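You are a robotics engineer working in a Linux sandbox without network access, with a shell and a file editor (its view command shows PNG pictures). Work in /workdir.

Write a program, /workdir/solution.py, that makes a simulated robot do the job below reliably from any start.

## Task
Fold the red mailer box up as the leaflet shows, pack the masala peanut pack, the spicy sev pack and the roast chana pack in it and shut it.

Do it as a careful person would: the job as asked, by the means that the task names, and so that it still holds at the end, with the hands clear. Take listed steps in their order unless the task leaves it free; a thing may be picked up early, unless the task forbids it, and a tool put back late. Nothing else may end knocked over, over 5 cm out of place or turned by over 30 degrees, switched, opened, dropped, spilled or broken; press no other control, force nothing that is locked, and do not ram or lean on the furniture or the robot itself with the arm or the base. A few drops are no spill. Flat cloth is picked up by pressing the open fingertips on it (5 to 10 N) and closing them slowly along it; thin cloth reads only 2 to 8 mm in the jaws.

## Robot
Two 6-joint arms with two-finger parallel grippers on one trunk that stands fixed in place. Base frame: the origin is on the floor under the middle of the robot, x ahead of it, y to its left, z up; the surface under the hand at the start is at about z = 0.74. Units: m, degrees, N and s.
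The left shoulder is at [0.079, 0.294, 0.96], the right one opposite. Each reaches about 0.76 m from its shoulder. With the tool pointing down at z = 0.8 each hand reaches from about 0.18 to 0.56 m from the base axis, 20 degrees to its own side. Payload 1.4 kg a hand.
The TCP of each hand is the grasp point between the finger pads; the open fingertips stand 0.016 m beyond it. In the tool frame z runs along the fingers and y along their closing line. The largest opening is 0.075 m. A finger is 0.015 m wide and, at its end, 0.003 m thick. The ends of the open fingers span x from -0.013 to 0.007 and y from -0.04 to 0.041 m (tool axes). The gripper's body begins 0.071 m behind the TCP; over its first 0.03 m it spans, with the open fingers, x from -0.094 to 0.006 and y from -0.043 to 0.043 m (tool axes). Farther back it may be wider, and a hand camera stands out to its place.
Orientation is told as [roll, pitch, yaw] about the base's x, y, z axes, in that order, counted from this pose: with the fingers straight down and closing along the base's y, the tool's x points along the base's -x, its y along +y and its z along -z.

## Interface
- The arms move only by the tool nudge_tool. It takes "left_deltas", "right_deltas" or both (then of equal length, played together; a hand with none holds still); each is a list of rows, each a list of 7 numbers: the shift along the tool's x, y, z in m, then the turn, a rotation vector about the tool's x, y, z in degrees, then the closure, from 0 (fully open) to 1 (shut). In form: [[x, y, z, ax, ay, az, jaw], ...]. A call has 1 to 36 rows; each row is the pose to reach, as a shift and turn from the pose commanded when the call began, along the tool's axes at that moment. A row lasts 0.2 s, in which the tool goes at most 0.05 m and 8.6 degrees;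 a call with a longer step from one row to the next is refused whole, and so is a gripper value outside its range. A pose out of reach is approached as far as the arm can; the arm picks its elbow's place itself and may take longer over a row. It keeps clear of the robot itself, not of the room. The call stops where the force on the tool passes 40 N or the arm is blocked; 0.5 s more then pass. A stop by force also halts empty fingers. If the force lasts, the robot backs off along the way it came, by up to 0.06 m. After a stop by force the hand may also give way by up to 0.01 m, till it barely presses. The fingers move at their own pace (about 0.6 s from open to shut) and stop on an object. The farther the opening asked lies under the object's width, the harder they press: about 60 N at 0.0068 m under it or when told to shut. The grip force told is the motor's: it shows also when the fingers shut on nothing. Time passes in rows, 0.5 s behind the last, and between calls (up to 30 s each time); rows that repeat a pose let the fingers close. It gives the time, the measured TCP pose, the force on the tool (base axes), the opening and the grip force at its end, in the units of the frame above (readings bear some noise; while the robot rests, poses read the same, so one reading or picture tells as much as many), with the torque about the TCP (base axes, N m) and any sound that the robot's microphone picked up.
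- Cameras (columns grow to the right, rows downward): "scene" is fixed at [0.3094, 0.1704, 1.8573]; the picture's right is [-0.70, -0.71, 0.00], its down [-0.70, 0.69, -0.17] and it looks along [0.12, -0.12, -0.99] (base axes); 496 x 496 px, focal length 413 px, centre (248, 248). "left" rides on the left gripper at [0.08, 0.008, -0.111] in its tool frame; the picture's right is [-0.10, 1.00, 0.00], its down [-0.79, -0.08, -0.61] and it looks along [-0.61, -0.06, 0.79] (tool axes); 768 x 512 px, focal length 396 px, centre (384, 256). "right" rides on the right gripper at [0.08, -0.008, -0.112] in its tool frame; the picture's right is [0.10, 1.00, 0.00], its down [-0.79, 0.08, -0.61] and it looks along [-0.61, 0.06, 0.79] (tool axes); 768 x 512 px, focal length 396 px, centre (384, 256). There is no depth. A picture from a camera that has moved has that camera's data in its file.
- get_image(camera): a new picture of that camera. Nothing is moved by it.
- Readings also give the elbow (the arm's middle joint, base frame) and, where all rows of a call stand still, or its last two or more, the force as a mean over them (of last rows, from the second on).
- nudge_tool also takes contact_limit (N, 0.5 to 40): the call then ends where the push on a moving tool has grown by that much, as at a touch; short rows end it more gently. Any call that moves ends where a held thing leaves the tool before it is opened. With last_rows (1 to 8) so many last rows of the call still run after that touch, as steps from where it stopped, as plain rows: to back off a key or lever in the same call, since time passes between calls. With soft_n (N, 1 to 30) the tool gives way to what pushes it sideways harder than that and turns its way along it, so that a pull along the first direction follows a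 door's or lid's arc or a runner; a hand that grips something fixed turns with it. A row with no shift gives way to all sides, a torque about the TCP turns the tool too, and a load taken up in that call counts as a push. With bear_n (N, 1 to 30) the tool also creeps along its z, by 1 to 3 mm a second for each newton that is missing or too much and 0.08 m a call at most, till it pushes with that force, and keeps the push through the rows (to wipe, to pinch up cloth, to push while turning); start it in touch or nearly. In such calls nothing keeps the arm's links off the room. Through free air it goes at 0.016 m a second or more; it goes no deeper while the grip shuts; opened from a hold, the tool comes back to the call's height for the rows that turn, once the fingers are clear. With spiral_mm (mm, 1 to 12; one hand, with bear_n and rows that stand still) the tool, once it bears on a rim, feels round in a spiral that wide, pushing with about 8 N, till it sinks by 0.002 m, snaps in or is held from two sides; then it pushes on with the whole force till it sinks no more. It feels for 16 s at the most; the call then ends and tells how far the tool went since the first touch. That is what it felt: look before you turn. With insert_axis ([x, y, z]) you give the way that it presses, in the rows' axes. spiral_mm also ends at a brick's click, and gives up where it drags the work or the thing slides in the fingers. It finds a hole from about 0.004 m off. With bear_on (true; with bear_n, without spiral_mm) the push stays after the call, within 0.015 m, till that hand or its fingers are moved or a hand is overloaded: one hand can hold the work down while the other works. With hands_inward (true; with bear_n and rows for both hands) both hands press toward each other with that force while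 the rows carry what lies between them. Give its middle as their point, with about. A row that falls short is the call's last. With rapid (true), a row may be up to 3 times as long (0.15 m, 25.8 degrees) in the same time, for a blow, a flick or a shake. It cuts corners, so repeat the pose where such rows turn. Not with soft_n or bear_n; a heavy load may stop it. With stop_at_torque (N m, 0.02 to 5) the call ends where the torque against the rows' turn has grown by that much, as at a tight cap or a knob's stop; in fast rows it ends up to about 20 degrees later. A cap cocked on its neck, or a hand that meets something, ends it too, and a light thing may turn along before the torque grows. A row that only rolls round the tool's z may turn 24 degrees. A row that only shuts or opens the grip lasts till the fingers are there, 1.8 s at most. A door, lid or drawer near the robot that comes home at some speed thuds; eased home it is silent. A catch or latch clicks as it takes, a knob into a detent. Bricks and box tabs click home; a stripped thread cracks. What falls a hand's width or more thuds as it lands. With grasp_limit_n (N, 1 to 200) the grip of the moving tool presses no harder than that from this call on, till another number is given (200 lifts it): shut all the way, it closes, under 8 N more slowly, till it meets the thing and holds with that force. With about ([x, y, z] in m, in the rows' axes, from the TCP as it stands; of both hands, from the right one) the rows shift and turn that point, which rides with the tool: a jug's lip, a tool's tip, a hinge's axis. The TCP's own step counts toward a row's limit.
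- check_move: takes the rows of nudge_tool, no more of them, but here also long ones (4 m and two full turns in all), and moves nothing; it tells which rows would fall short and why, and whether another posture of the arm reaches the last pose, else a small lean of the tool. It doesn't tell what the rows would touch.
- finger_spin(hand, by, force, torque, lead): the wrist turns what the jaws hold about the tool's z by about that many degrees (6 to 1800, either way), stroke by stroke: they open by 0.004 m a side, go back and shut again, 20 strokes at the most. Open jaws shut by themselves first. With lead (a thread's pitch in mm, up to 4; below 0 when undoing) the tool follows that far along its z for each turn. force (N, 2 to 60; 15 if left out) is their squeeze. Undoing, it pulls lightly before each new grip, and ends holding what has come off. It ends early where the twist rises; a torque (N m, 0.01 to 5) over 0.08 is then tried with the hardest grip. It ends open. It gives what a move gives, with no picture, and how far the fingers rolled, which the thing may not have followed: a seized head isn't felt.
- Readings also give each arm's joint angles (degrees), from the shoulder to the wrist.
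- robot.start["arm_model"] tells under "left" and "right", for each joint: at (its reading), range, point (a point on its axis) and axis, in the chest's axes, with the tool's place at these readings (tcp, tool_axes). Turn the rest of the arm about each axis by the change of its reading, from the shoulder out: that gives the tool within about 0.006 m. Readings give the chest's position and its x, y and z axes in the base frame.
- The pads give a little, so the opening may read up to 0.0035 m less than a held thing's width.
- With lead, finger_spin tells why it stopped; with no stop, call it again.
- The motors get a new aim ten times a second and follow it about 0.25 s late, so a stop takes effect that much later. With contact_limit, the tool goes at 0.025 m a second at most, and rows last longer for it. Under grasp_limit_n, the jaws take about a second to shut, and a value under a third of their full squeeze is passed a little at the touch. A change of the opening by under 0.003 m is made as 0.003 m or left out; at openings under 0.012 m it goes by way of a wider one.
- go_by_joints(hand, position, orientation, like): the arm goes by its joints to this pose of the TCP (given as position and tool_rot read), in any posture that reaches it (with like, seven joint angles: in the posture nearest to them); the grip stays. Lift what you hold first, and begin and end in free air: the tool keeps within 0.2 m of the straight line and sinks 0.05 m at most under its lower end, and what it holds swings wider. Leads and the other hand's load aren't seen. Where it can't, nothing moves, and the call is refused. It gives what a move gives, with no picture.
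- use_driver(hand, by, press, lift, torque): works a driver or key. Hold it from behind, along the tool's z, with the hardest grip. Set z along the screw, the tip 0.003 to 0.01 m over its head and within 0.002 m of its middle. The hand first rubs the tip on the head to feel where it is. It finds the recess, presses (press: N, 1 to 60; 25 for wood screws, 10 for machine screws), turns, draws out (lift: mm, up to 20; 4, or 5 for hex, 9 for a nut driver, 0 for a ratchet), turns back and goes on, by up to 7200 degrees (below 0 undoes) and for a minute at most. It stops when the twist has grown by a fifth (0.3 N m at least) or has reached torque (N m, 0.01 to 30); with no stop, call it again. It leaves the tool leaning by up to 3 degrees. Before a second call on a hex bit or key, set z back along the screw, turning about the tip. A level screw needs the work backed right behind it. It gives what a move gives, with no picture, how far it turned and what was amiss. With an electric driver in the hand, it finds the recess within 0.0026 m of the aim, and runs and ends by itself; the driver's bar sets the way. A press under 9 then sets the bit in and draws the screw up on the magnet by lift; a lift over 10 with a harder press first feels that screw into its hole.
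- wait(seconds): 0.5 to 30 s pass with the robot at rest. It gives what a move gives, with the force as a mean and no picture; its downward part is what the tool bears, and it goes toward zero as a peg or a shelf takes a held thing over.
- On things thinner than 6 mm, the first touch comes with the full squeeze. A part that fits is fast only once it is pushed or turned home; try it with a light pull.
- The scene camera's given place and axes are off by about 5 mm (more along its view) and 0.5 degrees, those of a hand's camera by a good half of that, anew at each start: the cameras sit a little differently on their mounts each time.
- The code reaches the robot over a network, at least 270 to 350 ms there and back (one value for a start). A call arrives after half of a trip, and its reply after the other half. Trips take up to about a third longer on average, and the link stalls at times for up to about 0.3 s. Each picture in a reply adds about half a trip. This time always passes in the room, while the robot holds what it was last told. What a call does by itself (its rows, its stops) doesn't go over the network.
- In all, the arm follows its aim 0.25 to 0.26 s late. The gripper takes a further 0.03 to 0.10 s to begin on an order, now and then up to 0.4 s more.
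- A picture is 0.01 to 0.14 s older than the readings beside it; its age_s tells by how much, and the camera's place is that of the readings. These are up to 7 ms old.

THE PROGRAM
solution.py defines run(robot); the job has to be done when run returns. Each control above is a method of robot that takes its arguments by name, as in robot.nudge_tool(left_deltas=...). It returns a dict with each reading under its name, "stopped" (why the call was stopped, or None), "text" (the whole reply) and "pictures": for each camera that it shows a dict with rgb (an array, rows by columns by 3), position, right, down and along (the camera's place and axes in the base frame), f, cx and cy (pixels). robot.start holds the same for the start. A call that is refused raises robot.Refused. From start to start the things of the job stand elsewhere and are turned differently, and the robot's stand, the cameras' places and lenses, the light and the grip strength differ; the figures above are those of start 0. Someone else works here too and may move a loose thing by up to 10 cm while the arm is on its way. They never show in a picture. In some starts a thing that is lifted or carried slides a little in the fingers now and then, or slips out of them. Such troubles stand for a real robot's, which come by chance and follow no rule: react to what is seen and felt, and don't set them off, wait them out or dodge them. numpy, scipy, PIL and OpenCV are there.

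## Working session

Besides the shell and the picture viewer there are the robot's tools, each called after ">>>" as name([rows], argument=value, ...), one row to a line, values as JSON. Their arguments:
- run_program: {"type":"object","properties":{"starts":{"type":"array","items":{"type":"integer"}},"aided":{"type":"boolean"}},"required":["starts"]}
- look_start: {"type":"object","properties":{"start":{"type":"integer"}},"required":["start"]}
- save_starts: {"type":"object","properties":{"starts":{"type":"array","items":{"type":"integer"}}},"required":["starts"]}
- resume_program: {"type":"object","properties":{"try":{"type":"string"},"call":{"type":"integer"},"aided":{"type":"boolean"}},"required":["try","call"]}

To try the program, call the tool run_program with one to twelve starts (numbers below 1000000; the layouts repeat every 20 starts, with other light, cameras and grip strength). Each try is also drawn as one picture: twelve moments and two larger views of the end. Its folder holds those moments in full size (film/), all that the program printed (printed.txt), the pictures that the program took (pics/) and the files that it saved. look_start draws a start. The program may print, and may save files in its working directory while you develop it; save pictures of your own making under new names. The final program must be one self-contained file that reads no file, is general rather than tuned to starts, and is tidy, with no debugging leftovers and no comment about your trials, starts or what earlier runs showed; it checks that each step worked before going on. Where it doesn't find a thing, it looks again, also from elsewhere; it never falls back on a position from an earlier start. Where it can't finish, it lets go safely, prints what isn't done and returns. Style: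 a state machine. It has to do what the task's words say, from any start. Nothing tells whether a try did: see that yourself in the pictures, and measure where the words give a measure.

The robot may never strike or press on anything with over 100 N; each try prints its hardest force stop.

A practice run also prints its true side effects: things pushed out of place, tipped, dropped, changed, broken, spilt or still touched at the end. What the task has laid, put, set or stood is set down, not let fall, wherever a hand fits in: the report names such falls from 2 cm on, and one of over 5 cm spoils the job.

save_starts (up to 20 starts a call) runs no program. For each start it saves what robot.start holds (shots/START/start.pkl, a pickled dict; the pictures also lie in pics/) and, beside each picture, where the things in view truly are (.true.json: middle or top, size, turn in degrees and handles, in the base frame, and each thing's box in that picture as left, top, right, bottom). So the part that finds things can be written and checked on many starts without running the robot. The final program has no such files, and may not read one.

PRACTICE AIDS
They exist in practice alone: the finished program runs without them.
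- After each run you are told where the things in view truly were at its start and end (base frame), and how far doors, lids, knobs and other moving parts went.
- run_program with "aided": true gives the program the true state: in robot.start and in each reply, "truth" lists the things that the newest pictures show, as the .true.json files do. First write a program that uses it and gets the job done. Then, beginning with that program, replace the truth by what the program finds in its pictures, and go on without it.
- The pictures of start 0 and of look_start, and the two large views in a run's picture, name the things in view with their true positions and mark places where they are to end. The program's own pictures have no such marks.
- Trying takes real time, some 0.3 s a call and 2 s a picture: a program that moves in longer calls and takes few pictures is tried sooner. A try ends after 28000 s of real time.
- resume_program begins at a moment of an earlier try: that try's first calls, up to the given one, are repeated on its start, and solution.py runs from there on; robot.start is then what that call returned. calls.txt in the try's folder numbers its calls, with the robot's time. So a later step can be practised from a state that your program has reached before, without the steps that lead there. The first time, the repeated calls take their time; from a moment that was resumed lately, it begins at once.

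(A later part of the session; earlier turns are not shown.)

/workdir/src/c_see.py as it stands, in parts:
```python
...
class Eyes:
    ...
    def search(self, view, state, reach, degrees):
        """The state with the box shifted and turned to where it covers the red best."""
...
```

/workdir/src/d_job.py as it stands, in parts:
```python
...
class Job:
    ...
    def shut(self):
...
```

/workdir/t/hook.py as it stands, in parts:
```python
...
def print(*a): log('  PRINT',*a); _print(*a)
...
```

>>> run_program(starts=[44,64,76,77,78,79], aided=true)

```text
start 44: the program ran to its end; ended at 1093 s after 572 calls; force stops 0; side effects: none; picture: runs/119_start44/film.png
truly, at the start (base frame, m): red mailer box middle [0.435, 0.221, 0.741], turned -56.0 degrees; masala peanut pack middle [0.404, -0.216, 0.757], turned -70.0 degrees; red mailer box inside top [0.438, 0.223, 0.743], turned -56.0 degrees; spicy sev pack middle [0.474, -0.187, 0.757], turned -67.0 degrees; roast chana pack middle [0.544, -0.157, 0.757], turned -64.0 degrees; red mailer box front wall middle [0.361, 0.171, 0.741], turned to 0.0 degrees (shut 90.0, open 0.0); red mailer box right front ear middle [0.426, 0.077, 0.741], turned to -0.0 degrees (shut 90.0, open 0.0); red mailer box left front ear middle [0.298, 0.267, 0.741], turned to -0.0 degrees (shut 90.0, open 0.0); red mailer box right outer wall middle [0.505, 0.117, 0.741], turned to -0.0 degrees (shut 90.0, open 0.0); red mailer box left outer wall middle [0.364, 0.326, 0.741], turned to -0.0 degrees (shut 90.0, open 0.0); red mailer box right wall top middle [0.525, 0.087, 0.741], turned to 0.0 degrees (shut 90.0, open 0.0); red mailer box back wall middle [0.508, 0.271, 0.741], turned to -0.0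 degrees (shut 90.0, open 0.0); red mailer box left wall top middle [0.344, 0.355, 0.741], turned to 0.0 degrees (shut 90.0, open 0.0); red mailer box right back ear middle [0.572, 0.175, 0.741], turned to 0.0 degrees (shut 90.0, open 0.0); red mailer box right inner wall middle [0.545, 0.058, 0.741], turned to 0.0 degrees (shut 90.0, open 0.0); red mailer box left back ear middle [0.443, 0.365, 0.741], turned to 0.0 degrees (shut 90.0, open 0.0)
truly, at the end (base frame, m): roast chana pack middle [0.427, 0.095, 0.752], turned -144.0 degrees; pack tray middle [0.474, -0.187, 0.747], turned -67.0 degrees; red mailer box left wall top middle [0.375, 0.184, 0.807], turned to 81.3 degrees (shut 90.0, open 0.0); red mailer box right wall top middle [0.465, 0.028, 0.807], turned to 81.0 degrees (shut 90.0, open 0.0); red mailer box left lid wing middle [0.378, 0.175, 0.793], turned to 91.9 degrees (shut 90.0, open 0.0); red mailer box right lid wing middle [0.458, 0.037, 0.793], turned to 96.7 degrees (shut 90.0, open 0.0); red mailer box left outer wall middle [0.373, 0.187, 0.774], turned to 89.6 degrees (shut 90.0, open 0.0); red mailer box right outer wall middle [0.467, 0.025, 0.774], turned to 89.6 degrees (shut 90.0, open 0.0); red mailer box tuck flap middle [0.375, 0.08, 0.798], turned to 98.0 degrees (shut 90.0, open 0.0); red mailer box front wall middle [0.371, 0.078, 0.774], turned to 90.1 degrees (shut 90.0, open 0.0); red mailer box lid middle [0.423, 0.108, 0.817], turned to 79.7 degrees (shut 90.0, open 0.0); red mailer box back wall middle [0.469, 0.135, 0.774], turned to 89.6 degrees (shut 90.0, open 0.0)
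truly, parts that move: red mailer box front wall turns from 90 (shut) to 0 (open) degrees: 0 at the start, 0 to 149.7 on the way, 90.1 at the end; red mailer box right front ear turns from 90 (shut) to 0 (open) degrees: -0 at the start, -37 to 164.8 on the way, 89.5 at the end; red mailer box left front ear turns from 90 (shut) to 0 (open) degrees: -0 at the start, -37 to 167.1 on the way, 89.5 at the end; red mailer box right outer wall turns from 90 (shut) to 0 (open) degrees: -0 at the start, -0 to 90.4 on the way, 89.6 at the end; red mailer box left outer wall turns from 90 (shut) to 0 (open) degrees: -0 at the start, -0 to 90.3 on the way, 89.6 at the end; red mailer box right wall top turns from 90 (shut) to 0 (open) degrees: 0 at the start, 0 to 98.6 on the way, 81 at the end; red mailer box back wall turns from 90 (shut) to 0 (open) degrees: -0 at the start, -0 to 159.8 on the way, 89.6 at the end; red mailer box left wall top turns from 90 (shut) to 0 (open) degrees: 0 at the start, 0 to 96.3 on the way, 81.3 at the end
Not done: shut the lid

start 64: the program ran to its end; ended at 1094 s after 584 calls; force stops 1, the hardest at 40 N; side effects: none; picture: runs/119_start64/film.png
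truly, at the start (base frame, m): red mailer box middle [0.435, 0.221, 0.741], turned -56.0 degrees; masala peanut pack middle [0.404, -0.216, 0.757], turned -70.0 degrees; red mailer box inside top [0.438, 0.223, 0.743], turned -56.0 degrees; spicy sev pack middle [0.474, -0.187, 0.757], turned -67.0 degrees; roast chana pack middle [0.544, -0.157, 0.757], turned -64.0 degrees; red mailer box front wall middle [0.361, 0.171, 0.741], turned to 0.0 degrees (shut 90.0, open 0.0); red mailer box left front ear middle [0.298, 0.267, 0.741], turned to -0.0 degrees (shut 90.0, open 0.0); red mailer box right front ear middle [0.426, 0.077, 0.741], turned to -0.0 degrees (shut 90.0, open 0.0); red mailer box left outer wall middle [0.364, 0.326, 0.741], turned to -0.0 degrees (shut 90.0, open 0.0); red mailer box right outer wall middle [0.505, 0.117, 0.741], turned to -0.0 degrees (shut 90.0, open 0.0); red mailer box left wall top middle [0.344, 0.355, 0.741], turned to 0.0 degrees (shut 90.0, open 0.0); red mailer box right wall top middle [0.525, 0.087, 0.741], turned to 0.0 degrees (shut 90.0, open 0.0); red mailer box back wall middle [0.508, 0.271, 0.741], turned to -0.0 degrees (shut 90.0, open 0.0); red mailer box left inner wall middle [0.324, 0.385, 0.741], turned to 0.0 degrees (shut 90.0, open 0.0); red mailer box right inner wall middle [0.545, 0.058, 0.741], turned to 0.0 degrees (shut 90.0, open 0.0); red mailer box left back ear middle [0.443, 0.365, 0.741], turned to 0.0 degrees (shut 90.0, open 0.0)
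truly, at the end (base frame, m): red mailer box middle [0.407, 0.097, 0.741], turned -63.0 degrees; roast chana pack middle [0.407, 0.085, 0.752], turned -151.0 degrees; pack tray middle [0.474, -0.187, 0.747], turned -67.0 degrees; red mailer box right wall top middle [0.449, 0.016, 0.807], turned to 81.1 degrees (shut 90.0, open 0.0); red mailer box right lid wing middle [0.442, 0.025, 0.793], turned to 96.8 degrees (shut 90.0, open 0.0); red mailer box right outer wall middle [0.45, 0.013, 0.774], turned to 89.6 degrees (shut 90.0, open 0.0); red mailer box left wall top middle [0.366, 0.177, 0.807], turned to 82.6 degrees (shut 90.0, open 0.0); red mailer box tuck flap middle [0.361, 0.073, 0.798], turned to 97.9 degrees (shut 90.0, open 0.0); red mailer box left lid wing middle [0.369, 0.168, 0.793], turned to 92.4 degrees (shut 90.0, open 0.0); red mailer box left outer wall middle [0.365, 0.18, 0.774], turned to 89.6 degrees (shut 90.0, open 0.0); red mailer box front wall middle [0.357, 0.071, 0.774], turned to 89.8 degrees (shut 90.0, open 0.0); red mailer box lid middle [0.41, 0.098, 0.817], turned to 79.8 degrees (shut 90.0, open 0.0); red mailer box back wall middle [0.458, 0.122, 0.774], turned to 89.6 degrees (shut 90.0, open 0.0)
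truly, parts that move: red mailer box front wall turns from 90 (shut) to 0 (open) degrees: 0 at the start, 0 to 150.3 on the way, 89.8 at the end; red mailer box left front ear turns from 90 (shut) to 0 (open) degrees: -0 at the start, -38.5 to 166.3 on the way, 89.5 at the end; red mailer box right front ear turns from 90 (shut) to 0 (open) degrees: -0 at the start, -38.5 to 166 on the way, 89.5 at the end; red mailer box left outer wall turns from 90 (shut) to 0 (open) degrees: -0 at the start, -0 to 90.4 on the way, 89.6 at the end; red mailer box right outer wall turns from 90 (shut) to 0 (open) degrees: -0 at the start, -0 to 90.4 on the way, 89.6 at the end; red mailer box left wall top turns from 90 (shut) to 0 (open) degrees: 0 at the start, 0 to 98 on the way, 82.6 at the end; red mailer box right wall top turns from 90 (shut) to 0 (open) degrees: 0 at the start, 0 to 98.4 on the way, 81.1 at the end; red mailer box back wall turns from 90 (shut) to 0 (open) degrees: -0 at the start, -0 to 159.1 on the way, 89.6 at the end
Trouble while trying to prop the lid up: stopped in row 4 (right hand): the force on the tool passed its limit at 40 N (the readings are from after the stop); the commanded pose is now the measured one
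Not done: shut the lid

start 76: the program ran to its end; ended at 932 s after 494 calls; force stops 0; side effects: none; picture: runs/119_start76/film.png
truly, at the start (base frame, m): red mailer box middle [0.371, 0.198, 0.741], turned -117.0 degrees; masala peanut pack middle [0.368, -0.134, 0.757], turned -118.0 degrees; red mailer box inside top [0.375, 0.197, 0.743], turned -117.0 degrees; spicy sev pack middle [0.437, -0.166, 0.757], turned -115.0 degrees; roast chana pack middle [0.506, -0.198, 0.757], turned -112.0 degrees; red mailer box front wall middle [0.293, 0.239, 0.741], turned to 0.0 degrees (shut 90.0, open 0.0); red mailer box back wall middle [0.451, 0.157, 0.741], turned to -0.0 degrees (shut 90.0, open 0.0); red mailer box right outer wall middle [0.313, 0.087, 0.741], turned to -0.0 degrees (shut 90.0, open 0.0); red mailer box right front ear middle [0.241, 0.137, 0.741], turned to -0.0 degrees (shut 90.0, open 0.0); red mailer box right back ear middle [0.396, 0.056, 0.741], turned to 0.0 degrees (shut 90.0, open 0.0); red mailer box right wall top middle [0.297, 0.055, 0.741], turned to 0.0 degrees (shut 90.0, open 0.0); red mailer box left outer wall middle [0.429, 0.31, 0.741], turned to -0.0 degrees (shut 90.0, open 0.0); red mailer box left front ear middle [0.346, 0.341, 0.741], turned to -0.0 degrees (shut 90.0, open 0.0); red mailer box left back ear middle [0.502, 0.26, 0.741], turned to 0.0 degrees (shut 90.0, open 0.0); red mailer box right inner wall middle [0.281, 0.023, 0.741], turned to 0.0 degrees (shut 90.0, open 0.0); red mailer box lid middle [0.528, 0.117, 0.741], turned to -0.0 degrees (shut 90.0, open 0.0)
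truly, at the end (base frame, m): red mailer box middle [0.474, 0.074, 0.741], turned -73.0 degrees; masala peanut pack middle [0.454, 0.127, 0.752], turned -168.0 degrees; red mailer box inside top [0.478, 0.075, 0.743], turned -73.0 degrees; spicy sev pack middle [0.482, 0.019, 0.752], turned -159.0 degrees; roast chana pack middle [0.471, 0.062, 0.752], turned -156.0 degrees; pack tray middle [0.438, -0.166, 0.747], turned -115.0 degrees; red mailer box left lid wing middle [0.504, 0.17, 0.867], turned to 87.6 degrees (shut 90.0, open 0.0); red mailer box right wall top middle [0.5, -0.012, 0.807], turned to 80.4 degrees (shut 90.0, open 0.0); red mailer box left wall top middle [0.448, 0.16, 0.807], turned to 82.3 degrees (shut 90.0, open 0.0); red mailer box right outer wall middle [0.501, -0.016, 0.774], turned to 89.6 degrees (shut 90.0, open 0.0); red mailer box right inner wall middle [0.499, -0.009, 0.776], turned to 98.8 degrees (shut 90.0, open 0.0); red mailer box right lid wing middle [0.552, 0.015, 0.867], turned to 96.1 degrees (shut 90.0, open 0.0); red mailer box left outer wall middle [0.447, 0.163, 0.774], turned to 89.6 degrees (shut 90.0, open 0.0); red mailer box left inner wall middle [0.449, 0.157, 0.775], turned to 97.0 degrees (shut 90.0, open 0.0); red mailer box front wall middle [0.42, 0.058, 0.774], turned to 90.7 degrees (shut 90.0, open 0.0); red mailer box tuck flap middle [0.552, 0.097, 0.928], turned to 67.4 degrees (shut 90.0, open 0.0)
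truly, parts that move: red mailer box front wall turns from 90 (shut) to 0 (open) degrees: 0 at the start, 0 to 160.9 on the way, 90.7 at the end; red mailer box back wall turns from 90 (shut) to 0 (open) degrees: -0 at the start, -0 to 160.4 on the way, 89.8 at the end; red mailer box right outer wall turns from 90 (shut) to 0 (open) degrees: -0 at the start, -0 to 90.4 on the way, 89.6 at the end; red mailer box right front ear turns from 90 (shut) to 0 (open) degrees: -0 at the start, -76.6 to 168.9 on the way, 89.5 at the end; red mailer box right back ear turns from 90 (shut) to 0 (open) degrees: 0 at the start, -75.5 to 162.5 on the way, 89.5 at the end; red mailer box right wall top turns from 90 (shut) to 0 (open) degrees: 0 at the start, 0 to 98.5 on the way, 80.4 at the end; red mailer box left outer wall turns from 90 (shut) to 0 (open) degrees: -0 at the start, -0 to 90.4 on the way, 89.6 at the end; red mailer box left front ear turns from 90 (shut) to 0 (open) degrees: -0 at the start, -76.6 to 156.8 on the way, 89.5 at the end
Trouble while trying to shut the lid: stopped in row 3 (left hand): the arm was blocked; the commanded pose is now the measured one
The box is folded, packed and shut.

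start 77: the program ran to its end; ended at 1160 s after 636 calls; force stops 1, the hardest at 40 N; side effects: none; picture: runs/119_start77/film.png
truly, at the start (base frame, m): red mailer box middle [0.422, 0.131, 0.741], turned -118.0 degrees; masala peanut pack middle [0.376, -0.184, 0.757], turned -99.0 degrees; red mailer box inside top [0.425, 0.129, 0.743], turned -118.0 degrees; spicy sev pack middle [0.451, -0.193, 0.757], turned -96.0 degrees; roast chana pack middle [0.527, -0.202, 0.757], turned -93.0 degrees; red mailer box right front ear middle [0.291, 0.07, 0.741], turned to -0.0 degrees (shut 90.0, open 0.0); red mailer box front wall middle [0.343, 0.172, 0.741], turned to 0.0 degrees (shut 90.0, open 0.0); red mailer box right outer wall middle [0.363, 0.019, 0.741], turned to -0.0 degrees (shut 90.0, open 0.0); red mailer box right wall top middle [0.347, -0.013, 0.741], turned to 0.0 degrees (shut 90.0, open 0.0); pack tray middle [0.451, -0.193, 0.747], turned -96.0 degrees; red mailer box right inner wall middle [0.33, -0.044, 0.741], turned to 0.0 degrees (shut 90.0, open 0.0); red mailer box right back ear middle [0.446, -0.012, 0.741], turned to 0.0 degrees (shut 90.0, open 0.0); red mailer box back wall middle [0.501, 0.089, 0.741], turned to -0.0 degrees (shut 90.0, open 0.0); red mailer box left front ear middle [0.398, 0.273, 0.741], turned to -0.0 degrees (shut 90.0, open 0.0); red mailer box left outer wall middle [0.48, 0.242, 0.741], turned to -0.0 degrees (shut 90.0, open 0.0); red mailer box left wall top middle [0.497, 0.274, 0.741], turned to 0.0 degrees (shut 90.0, open 0.0)
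truly, at the end (base frame, m): red mailer box middle [0.406, 0.089, 0.741], turned -67.0 degrees; roast chana pack middle [0.414, 0.074, 0.752], turned -151.0 degrees; pack tray middle [0.451, -0.193, 0.747], turned -96.0 degrees; red mailer box right wall top middle [0.442, 0.006, 0.807], turned to 81.7 degrees (shut 90.0, open 0.0); red mailer box left wall top middle [0.37, 0.171, 0.807], turned to 81.8 degrees (shut 90.0, open 0.0); red mailer box right lid wing middle [0.436, 0.015, 0.793], turned to 97.0 degrees (shut 90.0, open 0.0); red mailer box right outer wall middle [0.443, 0.003, 0.774], turned to 89.6 degrees (shut 90.0, open 0.0); red mailer box left outer wall middle [0.369, 0.174, 0.774], turned to 89.6 degrees (shut 90.0, open 0.0); red mailer box left lid wing middle [0.373, 0.161, 0.793], turned to 96.0 degrees (shut 90.0, open 0.0); red mailer box left inner wall middle [0.372, 0.168, 0.776], turned to 97.5 degrees (shut 90.0, open 0.0); red mailer box tuck flap middle [0.358, 0.068, 0.798], turned to 98.2 degrees (shut 90.0, open 0.0); red mailer box front wall middle [0.354, 0.066, 0.774], turned to 89.5 degrees (shut 90.0, open 0.0); red mailer box lid middle [0.409, 0.09, 0.817], turned to 79.3 degrees (shut 90.0, open 0.0); red mailer box back wall middle [0.458, 0.111, 0.774], turned to 89.9 degrees (shut 90.0, open 0.0)
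truly, parts that move: red mailer box right front ear turns from 90 (shut) to 0 (open) degrees: -0 at the start, -77.4 to 168.7 on the way, 89.5 at the end; red mailer box front wall turns from 90 (shut) to 0 (open) degrees: 0 at the start, 0 to 161.1 on the way, 89.5 at the end; red mailer box right outer wall turns from 90 (shut) to 0 (open) degrees: -0 at the start, -0 to 90.4 on the way, 89.6 at the end; red mailer box right wall top turns from 90 (shut) to 0 (open) degrees: 0 at the start, 0 to 98.2 on the way, 81.7 at the end; red mailer box right inner wall turns from 90 (shut) to 0 (open) degrees: 0 at the start, 0 to 110.9 on the way, 97.6 at the end; red mailer box right back ear turns from 90 (shut) to 0 (open) degrees: 0 at the start, -71.3 to 164.8 on the way, 89.5 at the end; red mailer box back wall turns from 90 (shut) to 0 (open) degrees: -0 at the start, -0 to 159.1 on the way, 89.9 at the end; red mailer box left front ear turns from 90 (shut) to 0 (open) degrees: -0 at the start, -77.4 to 166.9 on the way, 89.5 at the end
Trouble while trying to prop the lid up: stopped in row 9 (left hand): the force on the tool passed its limit at 40 N (the readings are from after the stop); the commanded pose is now the measured one
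Not done: shut the lid

start 78: the program ran to its end; ended at 894 s after 470 calls; force stops 0; side effects: none; picture: runs/119_start78/film.png
truly, at the start (base frame, m): red mailer box middle [0.363, 0.115, 0.741], turned -71.0 degrees; masala peanut pack middle [0.362, -0.19, 0.757], turned -89.0 degrees; red mailer box inside top [0.367, 0.116, 0.743], turned -71.0 degrees; spicy sev pack middle [0.438, -0.185, 0.757], turned -86.0 degrees; roast chana pack middle [0.514, -0.18, 0.757], turned -83.0 degrees; red mailer box front wall middle [0.279, 0.087, 0.741], turned to 0.0 degrees (shut 90.0, open 0.0); red mailer box right front ear middle [0.317, -0.022, 0.741], turned to -0.0 degrees (shut 90.0, open 0.0); red mailer box right outer wall middle [0.404, -0.005, 0.741], turned to -0.0 degrees (shut 90.0, open 0.0); red mailer box back wall middle [0.448, 0.143, 0.741], turned to -0.0 degrees (shut 90.0, open 0.0); red mailer box left front ear middle [0.244, 0.196, 0.741], turned to -0.0 degrees (shut 90.0, open 0.0); red mailer box right wall top middle [0.415, -0.039, 0.741], turned to 0.0 degrees (shut 90.0, open 0.0); red mailer box left outer wall middle [0.323, 0.234, 0.741], turned to -0.0 degrees (shut 90.0, open 0.0); red mailer box right back ear middle [0.483, 0.034, 0.741], turned to 0.0 degrees (shut 90.0, open 0.0); red mailer box right inner wall middle [0.426, -0.072, 0.741], turned to 0.0 degrees (shut 90.0, open 0.0); red mailer box left wall top middle [0.312, 0.268, 0.741], turned to 0.0 degrees (shut 90.0, open 0.0); red mailer box left back ear middle [0.41, 0.252, 0.741], turned to 0.0 degrees (shut 90.0, open 0.0)
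truly, at the end (base frame, m): red mailer box middle [0.414, 0.077, 0.741], turned -65.0 degrees; pack tray middle [0.438, -0.185, 0.747], turned -86.0 degrees; red mailer box right wall top middle [0.452, -0.005, 0.807], turned to 80.6 degrees (shut 90.0, open 0.0); red mailer box right outer wall middle [0.453, -0.008, 0.774], turned to 89.6 degrees (shut 90.0, open 0.0); red mailer box right inner wall middle [0.45, -0.001, 0.776], turned to 98.7 degrees (shut 90.0, open 0.0); red mailer box left wall top middle [0.377, 0.159, 0.807], turned to 80.3 degrees (shut 90.0, open 0.0); red mailer box front wall middle [0.363, 0.053, 0.774], turned to 89.2 degrees (shut 90.0, open 0.0); red mailer box tuck flap middle [0.365, 0.055, 0.773], turned to 88.4 degrees (shut 90.0, open 0.0); red mailer box left outer wall middle [0.375, 0.162, 0.774], turned to 89.7 degrees (shut 90.0, open 0.0); red mailer box lid middle [0.415, 0.077, 0.804], turned to 91.2 degrees (shut 90.0, open 0.0); red mailer box left inner wall middle [0.378, 0.156, 0.776], turned to 98.9 degrees (shut 90.0, open 0.0); red mailer box left lid wing middle [0.381, 0.152, 0.78], turned to 89.8 degrees (shut 90.0, open 0.0); red mailer box back wall middle [0.465, 0.1, 0.774], turned to 91.1 degrees (shut 90.0, open 0.0)
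truly, parts that move: red mailer box front wall turns from 90 (shut) to 0 (open) degrees: 0 at the start, -0.2 to 148.4 on the way, 89.2 at the end; red mailer box right front ear turns from 90 (shut) to 0 (open) degrees: -0 at the start, -32 to 165.8 on the way, 89.5 at the end; red mailer box right outer wall turns from 90 (shut) to 0 (open) degrees: -0 at the start, -0 to 90.4 on the way, 89.6 at the end; red mailer box back wall turns from 90 (shut) to 0 (open) degrees: -0 at the start, -0 to 159.9 on the way, 91.1 at the end; red mailer box left front ear turns from 90 (shut) to 0 (open) degrees: -0 at the start, -32 to 169.3 on the way, 89.5 at the end; red mailer box right wall top turns from 90 (shut) to 0 (open) degrees: 0 at the start, 0 to 98.2 on the way, 80.6 at the end; red mailer box left outer wall turns from 90 (shut) to 0 (open) degrees: -0 at the start, -0 to 90.4 on the way, 89.7 at the end; red mailer box right back ear turns from 90 (shut) to 0 (open) degrees: 0 at the start, -73.3 to 170.4 on the way, 89.5 at the end
The box is folded, packed and shut.

start 79: the program ran to its end; ended at 1000 s after 535 calls; force stops 0; side effects: none; picture: runs/119_start79/film.png
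truly, at the start (base frame, m): red mailer box middle [0.428, 0.128, 0.741], turned -90.0 degrees; masala peanut pack middle [0.35, -0.177, 0.757], turned -89.0 degrees; red mailer box inside top [0.432, 0.128, 0.743], turned -90.0 degrees; spicy sev pack middle [0.426, -0.171, 0.757], turned -86.0 degrees; roast chana pack middle [0.502, -0.166, 0.757], turned -83.0 degrees; red mailer box front wall middle [0.339, 0.128, 0.741], turned to 0.0 degrees (shut 90.0, open 0.0); red mailer box right front ear middle [0.34, 0.013, 0.741], turned to -0.0 degrees (shut 90.0, open 0.0); red mailer box right outer wall middle [0.428, 0.002, 0.741], turned to -0.0 degrees (shut 90.0, open 0.0); red mailer box left front ear middle [0.341, 0.243, 0.741], turned to -0.0 degrees (shut 90.0, open 0.0); red mailer box right wall top middle [0.428, -0.034, 0.741], turned to 0.0 degrees (shut 90.0, open 0.0); red mailer box left outer wall middle [0.429, 0.254, 0.741], turned to -0.0 degrees (shut 90.0, open 0.0); red mailer box right inner wall middle [0.427, -0.069, 0.741], turned to 0.0 degrees (shut 90.0, open 0.0); red mailer box back wall middle [0.517, 0.127, 0.741], turned to -0.0 degrees (shut 90.0, open 0.0); red mailer box right back ear middle [0.515, 0.012, 0.741], turned to 0.0 degrees (shut 90.0, open 0.0); red mailer box left wall top middle [0.429, 0.29, 0.741], turned to 0.0 degrees (shut 90.0, open 0.0); red mailer box left back ear middle [0.516, 0.242, 0.741], turned to 0.0 degrees (shut 90.0, open 0.0)
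truly, at the end (base frame, m): pack tray middle [0.426, -0.172, 0.747], turned -86.0 degrees; red mailer box left wall top middle [0.407, 0.161, 0.807], turned to 83.0 degrees (shut 90.0, open 0.0); red mailer box left lid wing middle [0.411, 0.154, 0.793], turned to 88.9 degrees (shut 90.0, open 0.0); red mailer box left outer wall middle [0.405, 0.164, 0.774], turned to 89.6 degrees (shut 90.0, open 0.0); red mailer box tuck flap middle [0.42, 0.058, 0.798], turned to 98.0 degrees (shut 90.0, open 0.0); red mailer box right wall top middle [0.516, 0.017, 0.807], turned to 80.9 degrees (shut 90.0, open 0.0); red mailer box front wall middle [0.417, 0.055, 0.774], turned to 90.0 degrees (shut 90.0, open 0.0); red mailer box right lid wing middle [0.509, 0.024, 0.793], turned to 94.3 degrees (shut 90.0, open 0.0); red mailer box right outer wall middle [0.518, 0.015, 0.774], turned to 89.6 degrees (shut 90.0, open 0.0); red mailer box lid middle [0.464, 0.091, 0.817], turned to 79.6 degrees (shut 90.0, open 0.0); red mailer box back wall middle [0.507, 0.124, 0.774], turned to 89.5 degrees (shut 90.0, open 0.0)
truly, parts that move: red mailer box front wall turns from 90 (shut) to 0 (open) degrees: 0 at the start, 0 to 160.9 on the way, 90 at the end; red mailer box right front ear turns from 90 (shut) to 0 (open) degrees: -0 at the start, -76.7 to 168.2 on the way, 89.5 at the end; red mailer box right outer wall turns from 90 (shut) to 0 (open) degrees: -0 at the start, -0 to 90.4 on the way, 89.6 at the end; red mailer box left front ear turns from 90 (shut) to 0 (open) degrees: -0 at the start, -76.7 to 162.8 on the way, 89.5 at the end; red mailer box right wall top turns from 90 (shut) to 0 (open) degrees: 0 at the start, 0 to 98.9 on the way, 80.9 at the end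; red mailer box left outer wall turns from 90 (shut) to 0 (open) degrees: -0 at the start, -0 to 90.4 on the way, 89.6 at the end; red mailer box right inner wall turns from 90 (shut) to 0 (open) degrees: 0 at the start, 0 to 111.4 on the way, 98.4 at the end; red mailer box back wall turns from 90 (shut) to 0 (open) degrees: -0 at the start, -0 to 159.7 on the way, 89.5 at the end
Trouble while trying to fold the tuck flap: the right hand has missed the card
Trouble while trying to fold the tuck flap: the left hand has missed the card
Trouble while trying to fold the tuck flap: the left hand has missed the card
Trouble while trying to fold the tuck flap: the left hand has missed the card
Not done: fold the tuck flap, shut the lid
```

```bash
cd /workdir
for r in runs/119_start*; do echo "$r"; grep -E "SEE.*close_up" $r/log.txt | python -c "
import sys,re
for l in sys.stdin: print('  ',l.split()[2][:12],re.search(r'\[.*?\]',l)[0],' '.join(re.findall(r'(?:masa|spic|roas)\[.*?\]-?\d+',l)),' '.join(re.findall(r'[LR]w\d+',l)))"; done; grep -E "^m.*close_up" runs/119_start44/log.txt
```

```text
runs/119_start44
   close_up:804 [424.  77.  26.   0.] masa[ 7 57 12]-4 spic[  3 -51  12]5 roas[ 0  0 12]0 Lw92 Rw95
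   close_up:805 [423.  78.  26.   0.] masa[ 7 56 12]-4 spic[  4 -51  12]5 roas[ 0 -1 12]0 Lw92 Rw95
   close_up:806 [423.  77.  26.   0.] masa[ 8 57 12]-4 spic[  4 -51  12]5 roas[-2 -7 12]4 Lw92 Rw95
   close_up:804 [431.  79.  29.   0.] masa[ 6 56 12]-4 spic[  6 -56  12]5 roas[  2 -13  12]5 Rw95 Lw92
   close_up:805 [431.  79.  29.   0.] masa[ 6 56 12]-4 spic[  6 -56  12]5 roas[  2 -13  12]5 Rw95 Lw92
   close_up:806 [431.  79.  29.   0.] masa[ 6 56 12]-4 spic[  6 -56  12]5 roas[  1 -13  12]4 Rw95 Lw92
runs/119_start64
   close_up:804 [409.  73.  25.   0.] masa[ 2 57 12]-5 spic[-13 -54  12]-3 roas[-2  1 12]-1 Lw92 Rw96
   close_up:805 [409.  73.  25.   0.] masa[ 3 58 12]-5 spic[-13 -54  12]-3 roas[-2  0 12]-1 Lw92 Rw96
   close_up:806 [409.  73.  25.   0.] masa[ 3 58 12]-5 spic[-13 -54  12]-3 roas[-7 -9 12]2 Lw92 Rw96
   close_up:804 [416.  68.  25.   0.] masa[ 3 58 12]-5 spic[-12 -53  12]-3 roas[-6 -8 12]2 Rw96 Lw92
   close_up:805 [416.  68.  25.   0.] masa[ 3 58 12]-5 spic[-12 -53  12]-3 roas[-5 -9 12]2 Rw96 Lw92
   close_up:806 [416.  69.  25.   0.] masa[ 2 57 12]-5 spic[-12 -54  12]-3 roas[ -6 -10  12]2 Rw96 Lw92
runs/119_start76
   close_up:804 [437.  63.  20.   0.] masa[-4 57 12]-5 spic[ -7 -52  12]2 roas[-5  0 12]1 Lw88
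   close_up:805 [437.  64.  20.   0.] masa[-3 58 12]-5 spic[ -8 -52  12]2 roas[-4 -4 12]3 Lw88
   close_up:806 [437.  64.  20.   0.] masa[-4 57 12]-5 spic[ -8 -55  12]4 roas[ -8 -10  12]7 Lw88 Rw96
   close_up:804 [446.  58.  21.   0.] masa[-4 57 12]-6 spic[ -8 -55  12]4 roas[ -7 -10  12]7 Rw96
   close_up:805 [446.  58.  21.   0.] masa[-4 57 12]-6 spic[ -8 -55  12]4 roas[ -6 -10  12]7 Rw96
   close_up:806 [446.  58.  21.   0.] masa[-4 57 12]-6 spic[ -8 -55  12]4 roas[ -6 -10  12]7 Rw96
runs/119_start77
   close_up:804 [413.  67.  23.   0.] masa[10 55 12]-6 spic[ -3 -52  12]5 roas[-2  0 12]0 Lw94 Rw96
   close_up:805 [413.  67.  23.   0.] masa[11 56 12]-7 spic[ -3 -52  12]5 roas[-1 -1 12]0 Lw94 Rw96
   close_up:806 [413.  67.  23.   0.] masa[11 56 12]-7 spic[ -3 -52  12]5 roas[-5 -6 12]4 Lw94 Rw96
   close_up:804 [413.  67.  23.   0.] masa[11 56 12]-7 spic[ -1 -56  12]4 roas[  2 -14  12]4 Rw96 Lw94
   close_up:805 [413.  67.  23.   0.] masa[11 56 12]-7 spic[ -1 -56  12]4 roas[  2 -14  12]4 Rw96 Lw94
   close_up:806 [413.  67.  23.   0.] masa[11 56 12]-7 spic[ -1 -56  12]4 roas[  2 -14  12]4 Rw96 Lw94
runs/119_start78
   close_up:804 [415.  75.  25.   0.] masa[ 2 56 12]-5 spic[ -3 -52  12]3 roas[-4 -1 12]-1 Lw90 Rw92
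   close_up:805 [415.  75.  25.   0.] masa[ 2 56 12]-5 spic[ -3 -52  12]3 roas[-4 -1 12]-1 Lw90 Rw92
   close_up:806 [415.  75.  25.   0.] masa[ 2 56 12]-5 spic[ -3 -52  12]3 roas[-7 -7 12]4 Lw90 Rw92
   close_up:804 [416.  75.  25.   0.] masa[ 1 57 12]-5 spic[ -2 -58  12]4 roas[ -1 -15  12]4 Rw92 Lw90
   close_up:805 [416.  75.  25.   0.] masa[ 1 57 12]-5 spic[ -2 -58  12]4 roas[ -1 -15  12]4 Rw92 Lw90
   close_up:806 [416.  75.  25.   0.] masa[ 1 57 12]-5 spic[ -2 -58  12]4 roas[ -1 -15  12]4 Rw92 Lw90
runs/119_start79
   close_up:804 [398.  65.  22.   0.] masa[-1 56 12]-6 spic[ -4 -50  12]4 roas[-4  0 12]-1 Lw90
   close_up:805 [398.  65.  22.   0.] masa[-1 56 12]-6 spic[ -4 -50  12]4 roas[-4 -2 12]-1 Lw90
   close_up:806 [398.  65.  22.   0.] masa[-1 56 12]-6 spic[ -4 -50  12]4 roas[-4 -6 12]3 Lw90
   close_up:804 [399.  64.  22.   0.] masa[-1 56 12]-6 spic[ -3 -57  12]3 roas[-5 -7 12]3 Rw94
   close_up:805 [399.  64.  22.   0.] masa[-1 56 12]-6 spic[ -3 -58  12]3 roas[-4 -6 12]3 Rw94
   close_up:806 [399.  64.  22.   0.] masa[-1 56 12]-6 spic[ -3 -58  12]3 roas[-5 -5 12]2 Rw94
m #415 close_up:804/pack:822 r at[ 7 87 26] e[ 4  2 15] w51
m #417 close_up:805/pack:822 r at[ 8 83 27] e[ 5 15 16] w51
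m #419 close_up:806/pack:822 r at[-28  54 122] e[ 2  4 -3] w51
m #422 close_up:804/pack:823 r at[ 14 -77  41] e[11  8 30] w51
m #424 close_up:805/pack:823 r at[ 14 -72  42] e[11 -4 31] w51
m #426 close_up:806/pack:823 r at[-28 -51 124] e[ 2 -1 -1] w51
```

```bash
cd /workdir; for r in 44 64 77 78 79; do echo -n "$r: "; grep -E "^m.*hold_side" runs/119_start$r/log.txt | sed -E 's/^m #[0-9]+ [a-z_:0-9\/]+ r //' | tr '\n' ' ' | tr -s ' ' | cut -c1-420; echo; done; sed -n '/== 14/,$p' runs/119_start76/log.txt | grep -v "SEE.*close_up" | sed -n '/close_up/,$p' | cut -c1-200 | sed -n '7,70p'; grep -E "^(==|L )" runs/119_start79/log.txt | sed -n '/== 15/,$p' | cut -c1-170 | head -24
```

```text
44: at[ 5 -90 58] e[ 0 -2 2] w10 at[ 5 -95 54] e[ 0 0 -4] w11 at[ 4 -95 50] e[-1 1 -4] w11 at[ 7 -91 59] e[ 2 -3 3] w11 at[ 6 -96 55] e[-1 0 -4] w12 at[ 5 -95 51] e[-1 1 -4] w12 at[ 6 -91 59] e[ 1 -3 3] w11 at[ 5 -96 55] e[-1 0 -4] w11 at[ 5 -95 52] e[ 0 1 -3] w12 at[ 6 -90 59] e[ 1 -2 3] w11 at[ 5 -95 55] e[ 0 0 -4] w11 at[ 4 -95 52] e[-1 1 -4] w12 at[ 8 -91 59] e[ 3 -3 3] w11 at[ 7 -96 55] e[-1 0 -4] w11 at[ 7 -95 51] 

64: at[ 7 -91 60] e[ 2 -3 4] w12 at[ 7 -98 56] e[-1 -1 -4] w12 at[ 6 -97 53] e[-1 1 -3] w12 at[ 8 -91 63] e[ 3 -3 7] w11 at[ 8 -96 60] e[ 0 -1 -3] w12 at[ 7 -95 56] e[-1 1 -4] w12 at[ 9 -91 62] e[ 4 -3 6] w11 at[ 8 -97 59] e[-1 -1 -3] w11 at[ 7 -96 56] e[-1 1 -3] w12 at[ 7 -91 62] e[ 2 -3 6] w11 at[ 7 -97 59] e[-1 -1 -3] w11 at[ 6 -97 56] e[-1 0 -4] w12 at[ 8 -90 63] e[ 3 -2 7] w11 at[ 7 -96 60] e[-1 -1 -3] w11 at[ 7 -95

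77: at[ 7 -91 60] e[ 2 -3 4] w11 at[ 5 -97 55] e[-1 -1 -5] w12 at[ 5 -96 53] e[-1 1 -2] w12 at[ 7 -91 60] e[ 2 -3 4] w11 at[ 7 -97 58] e[ 0 -1 -2] w12 at[ 6 -97 56] e[-1 0 -2] w12 at[ 6 -91 60] e[ 1 -3 4] w10 at[ 6 -97 58] e[ 0 -1 -2] w11 at[ 5 -96 56] e[-1 1 -2] w12 at[ 7 -91 61] e[ 2 -3 5] w11 at[ 7 -97 58] e[ 0 -1 -3] w11 at[ 6 -96 56] e[ 0 1 -2] w12 at[ 7 -91 60] e[ 2 -3 4] w11 at[ 7 -97 58] e[ 0 -1 -3] w11 at[ 6 -97

78: at[ 8 -90 59] e[ 3 -2 3] w11 at[ 7 -96 55] e[-1 -1 -4] w11 at[ 6 -96 52] e[-1 1 -3] w12 

79: at[ 6 -91 60] e[ 1 -3 4] w12 at[ 6 -97 56] e[ 0 -1 -4] w12 at[ 5 -97 53] e[-1 0 -2] w12 

m #459 close_up:805/pack:823 r at[  9 -72  44] e[ 6 -4 33] w51
m #461 close_up:806/pack:823 r at[-28 -53 124] e[ 2 -3 -1] w51
s #463 is_in_box:809/pack:824 r at[ 0  1 -3] e[ 0  1 -3] w75
s #465 park:125/inspect:128 l at[123 355 205] e[0 0 0] w75
s #465 park:125/inspect:128 r at[-197 -220  205] e[ 1 -1  0] w75
L #468 inspect:132 slr 0.90 [433  68  22] d[-12.8   9.9   1.3] Rt86(80)
== 15 shut the lid #468 t887 real1644
s #469 hover:139/hold_side:601 r at[   3 -136  129] e[-2 -1 -1] w23
L #471 confirm:135/hover:140 sr 0.85 [434  68  22] d[-12.3  10.3   1.3] Rt86(80)
m #472 hold_side:602/shut:910 r at[  7 -91  58] e[ 2 -3  2] w11
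  SEE #473 hold_side:602/shut:910 [445.  62.  21.   0.] Rt80 Ro90 Ri99 Rw96 back89 front89 lid-26 tuck67 Li97 Lt82 masa[-4 57 12]-6 spic[ -8 -55  12]4 roas[ -6 -10  12]7
m #474 hold_side:605/shut:910 r at[  7 -96  56] e[ 0 -1 -3] w12
  SEE #475 hold_side:605/shut:910 [445.  62.  21.   0.] Rt80 Ro90 Ri99 Rw96 back89 front89 lid-26 tuck67 Li97 Lt82 masa[-4 57 12]-6 spic[ -8 -55  12]4 roas[ -6 -10  12]7
m #476 hold_side:605/shut:910 r at[  6 -96  53] e[ 0  1 -3] w12
  SEE #477 hold_side:605/shut:910 [445.  62.  21.   0.] Rt80 Ro90 Ri99 Rw96 back89 front89 lid-26 tuck67 Li97 Lt82 masa[-4 57 12]-6 spic[ -8 -55  12]4 roas[ -6 -10  12]7
s #478 hover:139/feel_front:863 l at[-78  80 128] e[ 0  0 -2] w38
L #480 confirm:135/hover:140 sl 0.72 [432  71  23] d[-13.2   8.6   2.3] Rt86(80)
m #481 feel_front:864/lead_tuck_in:873 l at[-75 -27  57] e[ 0 -2  1] w38
m #482 feel_front:865/lead_tuck_in:873 l at[-64 -23  55] e[-8  2 -1] w38
m #483 feel_front:867/lead_tuck_in:873 l at[-78  79 128] e[ 0 -1 -2] w38
s #484 lead_tuck_in:881/shut:915 l at[ 87 -25 256] e[0 0 5] w60
  ! 485 follow:849/lead_tuck_in:883 {'stopped': 'stopped in row 3 (left hand): the arm was blocked; the commanded pose is now the measured one', 'stopped in row 3 (left hand)': 'the arm was blocked; t
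m #485 follow:849/lead_tuck_in:883 l at[ 89 -25 208] e[ 2  0 -8] w62
  PRINT Trouble while trying to shut the lid: stopped in row 3 (left hand): the arm was blocked; the commanded pose is now the measured one
== 99 back off #485 t921 real1707
j #487 back_off:175 l (72.0,) w71.9
j #489 back_off:175 r (20.9,) w21.1
m #490 back_off:181 r at[ -14 -133  195] e[-1  0 -5] w21
s #491 park:125/inspect:128 l at[104 353 207] e[-4 -3  2] w75
s #491 park:125/inspect:128 r at[-205 -221  205] e[2 1 0] w75
L #494 inspect:132/back_off:183 slr 0.60 0.61 0.61 0.61 0.61 0.59 0.26 0.61 0.61 0.61 0.61 0.58 0.34 0.21 0.33 0.34 0.61 0.61 [461  83  19] d[-12.6   9.1   1.9] lid334 tuck91(67)~11 Lw87 Rw97~28 Rt86(
  PRINT The box is folded, packed and shut.
END
t931 real1748 calls494 off [-2.1  1.6 -0.3  7.1 -0.6  1.5] [ 1.  -0.4  0.8 -0.7 -0.8  1.9]
== 15 shut the lid #434 t823 real1555
L #437 confirm:135/hover:140 sr 0.81 [400  65  23] d[1.3 1.4 1.4] Rt86(81)
L #446 confirm:135/hover:140 sl 0.80 [398  70  23] d[-0.3  2.5  1.5] Rt86(81)
L #475 shut:922 slr 0.70 0.71 0.68 0.69 [401  71  23] d[2.7 4.3 1.2] lid108(78) tuck-104(99) Rt86(81)
L #479 inspect:132 slr 0.77 [401  71  23] d[2.8 4.1 0.6] lid108(78) tuck-104(99) Rt86(81)
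== 10 fold the tuck flap #479 t902 real1699
L #482 confirm:135/hover:140 sr 0.54 0.54 0.69 [399  75  23] d[0.9 8.  0.8] lid108(78) tuck-104(99) Rt86(81)
== 99 back off #484 t915 real1719
L #493 inspect:132/back_off:183 slr 0.81 [425 106  39] d[2.7 4.2 1.1] lid109(79)~12 tuck-101(99)~6 Lw90~12 Rw93~12 Rt86(81)
== 10 fold the tuck flap #493 t924 real1737
L #496 confirm:135/hover:140 sl 0.82 0.83 [423 106  39] d[0.9 4.2 1.3] lid109(79)~11 tuck-101(99)~6 Lw90~12 Rw93~12 Rt86(81)
== 99 back off #498 t938 real1753
L #507 inspect:132/back_off:183 slr 0.78 [442 103  39] d[3.2 5.9 0.4] lid110(80)~12 tuck-101(98)~12 Lw90~12 Rw93~12 Rt86(81)
== 10 fold the tuck flap #507 t949 real1772
L #510 confirm:135/hover:140 sl 0.85 0.85 [440 102  39]  lid110(80)~12 tuck-100(98)~12 Lw90~12 Rw93~12 Rt86(81)
== 99 back off #512 t963 real1789
L #521 inspect:132/back_off:183 slr 0.77 [455 100  39] d[4.3 5.7 1.4] lid110(80)~12 tuck-100(98)~12 Lw91(89)~12 Rw93~12 Rt86(81)
== 10 fold the tuck flap #521 t974 real1805
L #524 confirm:135/hover:140 sl 0.81 0.81 [453  99  39] d[2.1 4.8 1.4] lid110(80)~12 tuck-100(98)~12 Lw91(89)~12 Rw93~12 Rt86(81)
== 99 back off #526 t987 real1821
L #535 inspect:132/back_off:183 slr 0.76 [466  95  38] d[3.7 6.4 1. ] lid111(80)~5 tuck-101(98)~11 Lw91(89)~12 Rw93~12 Rt86(81)
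```

```bash
cd /workdir; wc -l src/*.py; grep -n "def \|^class " src/d_job.py | head -100
```

```text
  331 src/a_arms.py
   80 src/b_box.py
  468 src/c_see.py
  979 src/d_job.py
 1858 total
26:def gaze(point, azimuth, slope, roll, distance):
31:def steep(hand, points):
40:def scoop(hand, lean, tilt=24, yaw=0):
45:def leaning_out(hand, lean):
50:def lower_pad(hand):
54:def pack_grip(place, yaw):
69:def closed_side(side):
74:def require(condition, complaint):
79:class Job:
82:    def __init__(self, robot):
89:    def is_at(self, pose, within):
92:    def is_folded(self, **least):
95:    def is_back_up(self):
101:    def is_closed(self, side):
105:    def is_locked(self, side):
108:    def is_square(self, side):
113:    def is_tuck_in(self):
116:    def is_ajar(self):
119:    def is_shut(self):
124:    def park(self, *hands):
127:    def inspect(self, slip=5):
134:    def confirm(self, hand):
137:    def hover(self, hand, *aims):
142:    def press(self, force, confirm=False, **spots):
153:    def lift(self, *hands, by=45):
157:    def lean(self, hand, force, pace=12):
160:    def pinch(self, hand, force):
164:    def let_go(self, hand):
170:    def back_off(self):
187:    def find_blank(self):
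196:    def survey(self):
212:    def shove(self, poses):
228:    def place_blank(self):
238:    def carry(self, hand, goal):
247:    def carry_by_front(self, pose):
260:    def at_side(self, hand, z, **more):
264:    def straddle(self, hand, z):
269:    def carry_by_side(self, pose):
274:    def bring_box(self, pose):
290:    def round_wall(self, hand, angle, radius, push=0, lean=52, gap=0):
297:    def wall_angle(self, hand):
302:    def drive(self, hand, first, last, aim, push):
313:    def overfold(self, hand, first, push, forces, goal, radius):
315:        def aim(angle, push, radius=52):
326:    def feel_table(self, point, R):
328:        def aim(z, **more):
335:    def tuck_edge(self, angles=()):
339:    def flick(self):
359:    def raise_lid(self, first, last, radius):
364:    def prop_lid(self):
382:    def scoop_front(self):
386:        def aim(angle, radius, push=0):
401:    def fold_front(self):
414:    def fold_back(self):
418:        def leaning(lean, force):
446:    def hold_front(self, angle):
448:        def aim(height, **more):
458:    def fold_ear(self, hand, wall):
462:        def aim(angle, push=0, radius=40, up=0):
485:    def straighten_walls(self):
489:        def aim(x, y, z=36, push=0):
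497:    def raise_side(self, hand):
501:        def under(outer, top, inner, push, lean, gap):
517:    def raise_side_again(self, hand):
521:        def behind(angle, radius=57, push=0):
532:    def astride(self, hand, y, z, gap, angle, push=0):
538:    def roll_side(self, hand):
551:    def seat_tabs(self, hand):
571:    def close_side(self, hand):
591:    def hold_side(self, hand):
598:        def aim(y, z, gap, **more):
608:    def leave_side(self, hand):
612:    def lock_side(self, hand):
622:    def on_lid(self, panel, angles, point, R, push=(0, 0, 0), **more):
627:    def wring(self, hand, aim, first, most, rest):
637:    def fold_wing(self, hand):
641:        def held(angle, out=0):
644:        def astride(angle, gap, push=0, radius=39):
666:    def fold_right_wing(self):
674:    def fold_left_wing(self):
679:    def fold_tuck(self):
682:        def held(angle, out=0):
692:    def press_tuck(self):
700:        def aim(share, push=0, over=0):
720:    def find_pack(self, name):
738:    def pick(self, name):
759:    def in_box(self, y, z, lean=None, **more):
764:    def is_on_floor(self):
767:    def reach_floor(self, y, **how):
778:    def leave_box(self, y):
781:    def stow(self, name):
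789:    def make_room(self):
798:    def close_up(self, side):
800:        def aim(y, z, **more):
808:    def is_in_box(self, name):
814:    def pack(self, name):
829:    def fork(self, lid, tuck, reach, off=0):
844:    def follow(self, hand, aims):
856:    def feel_front(self):
860:        def aim(x, y, z, push=0):
```

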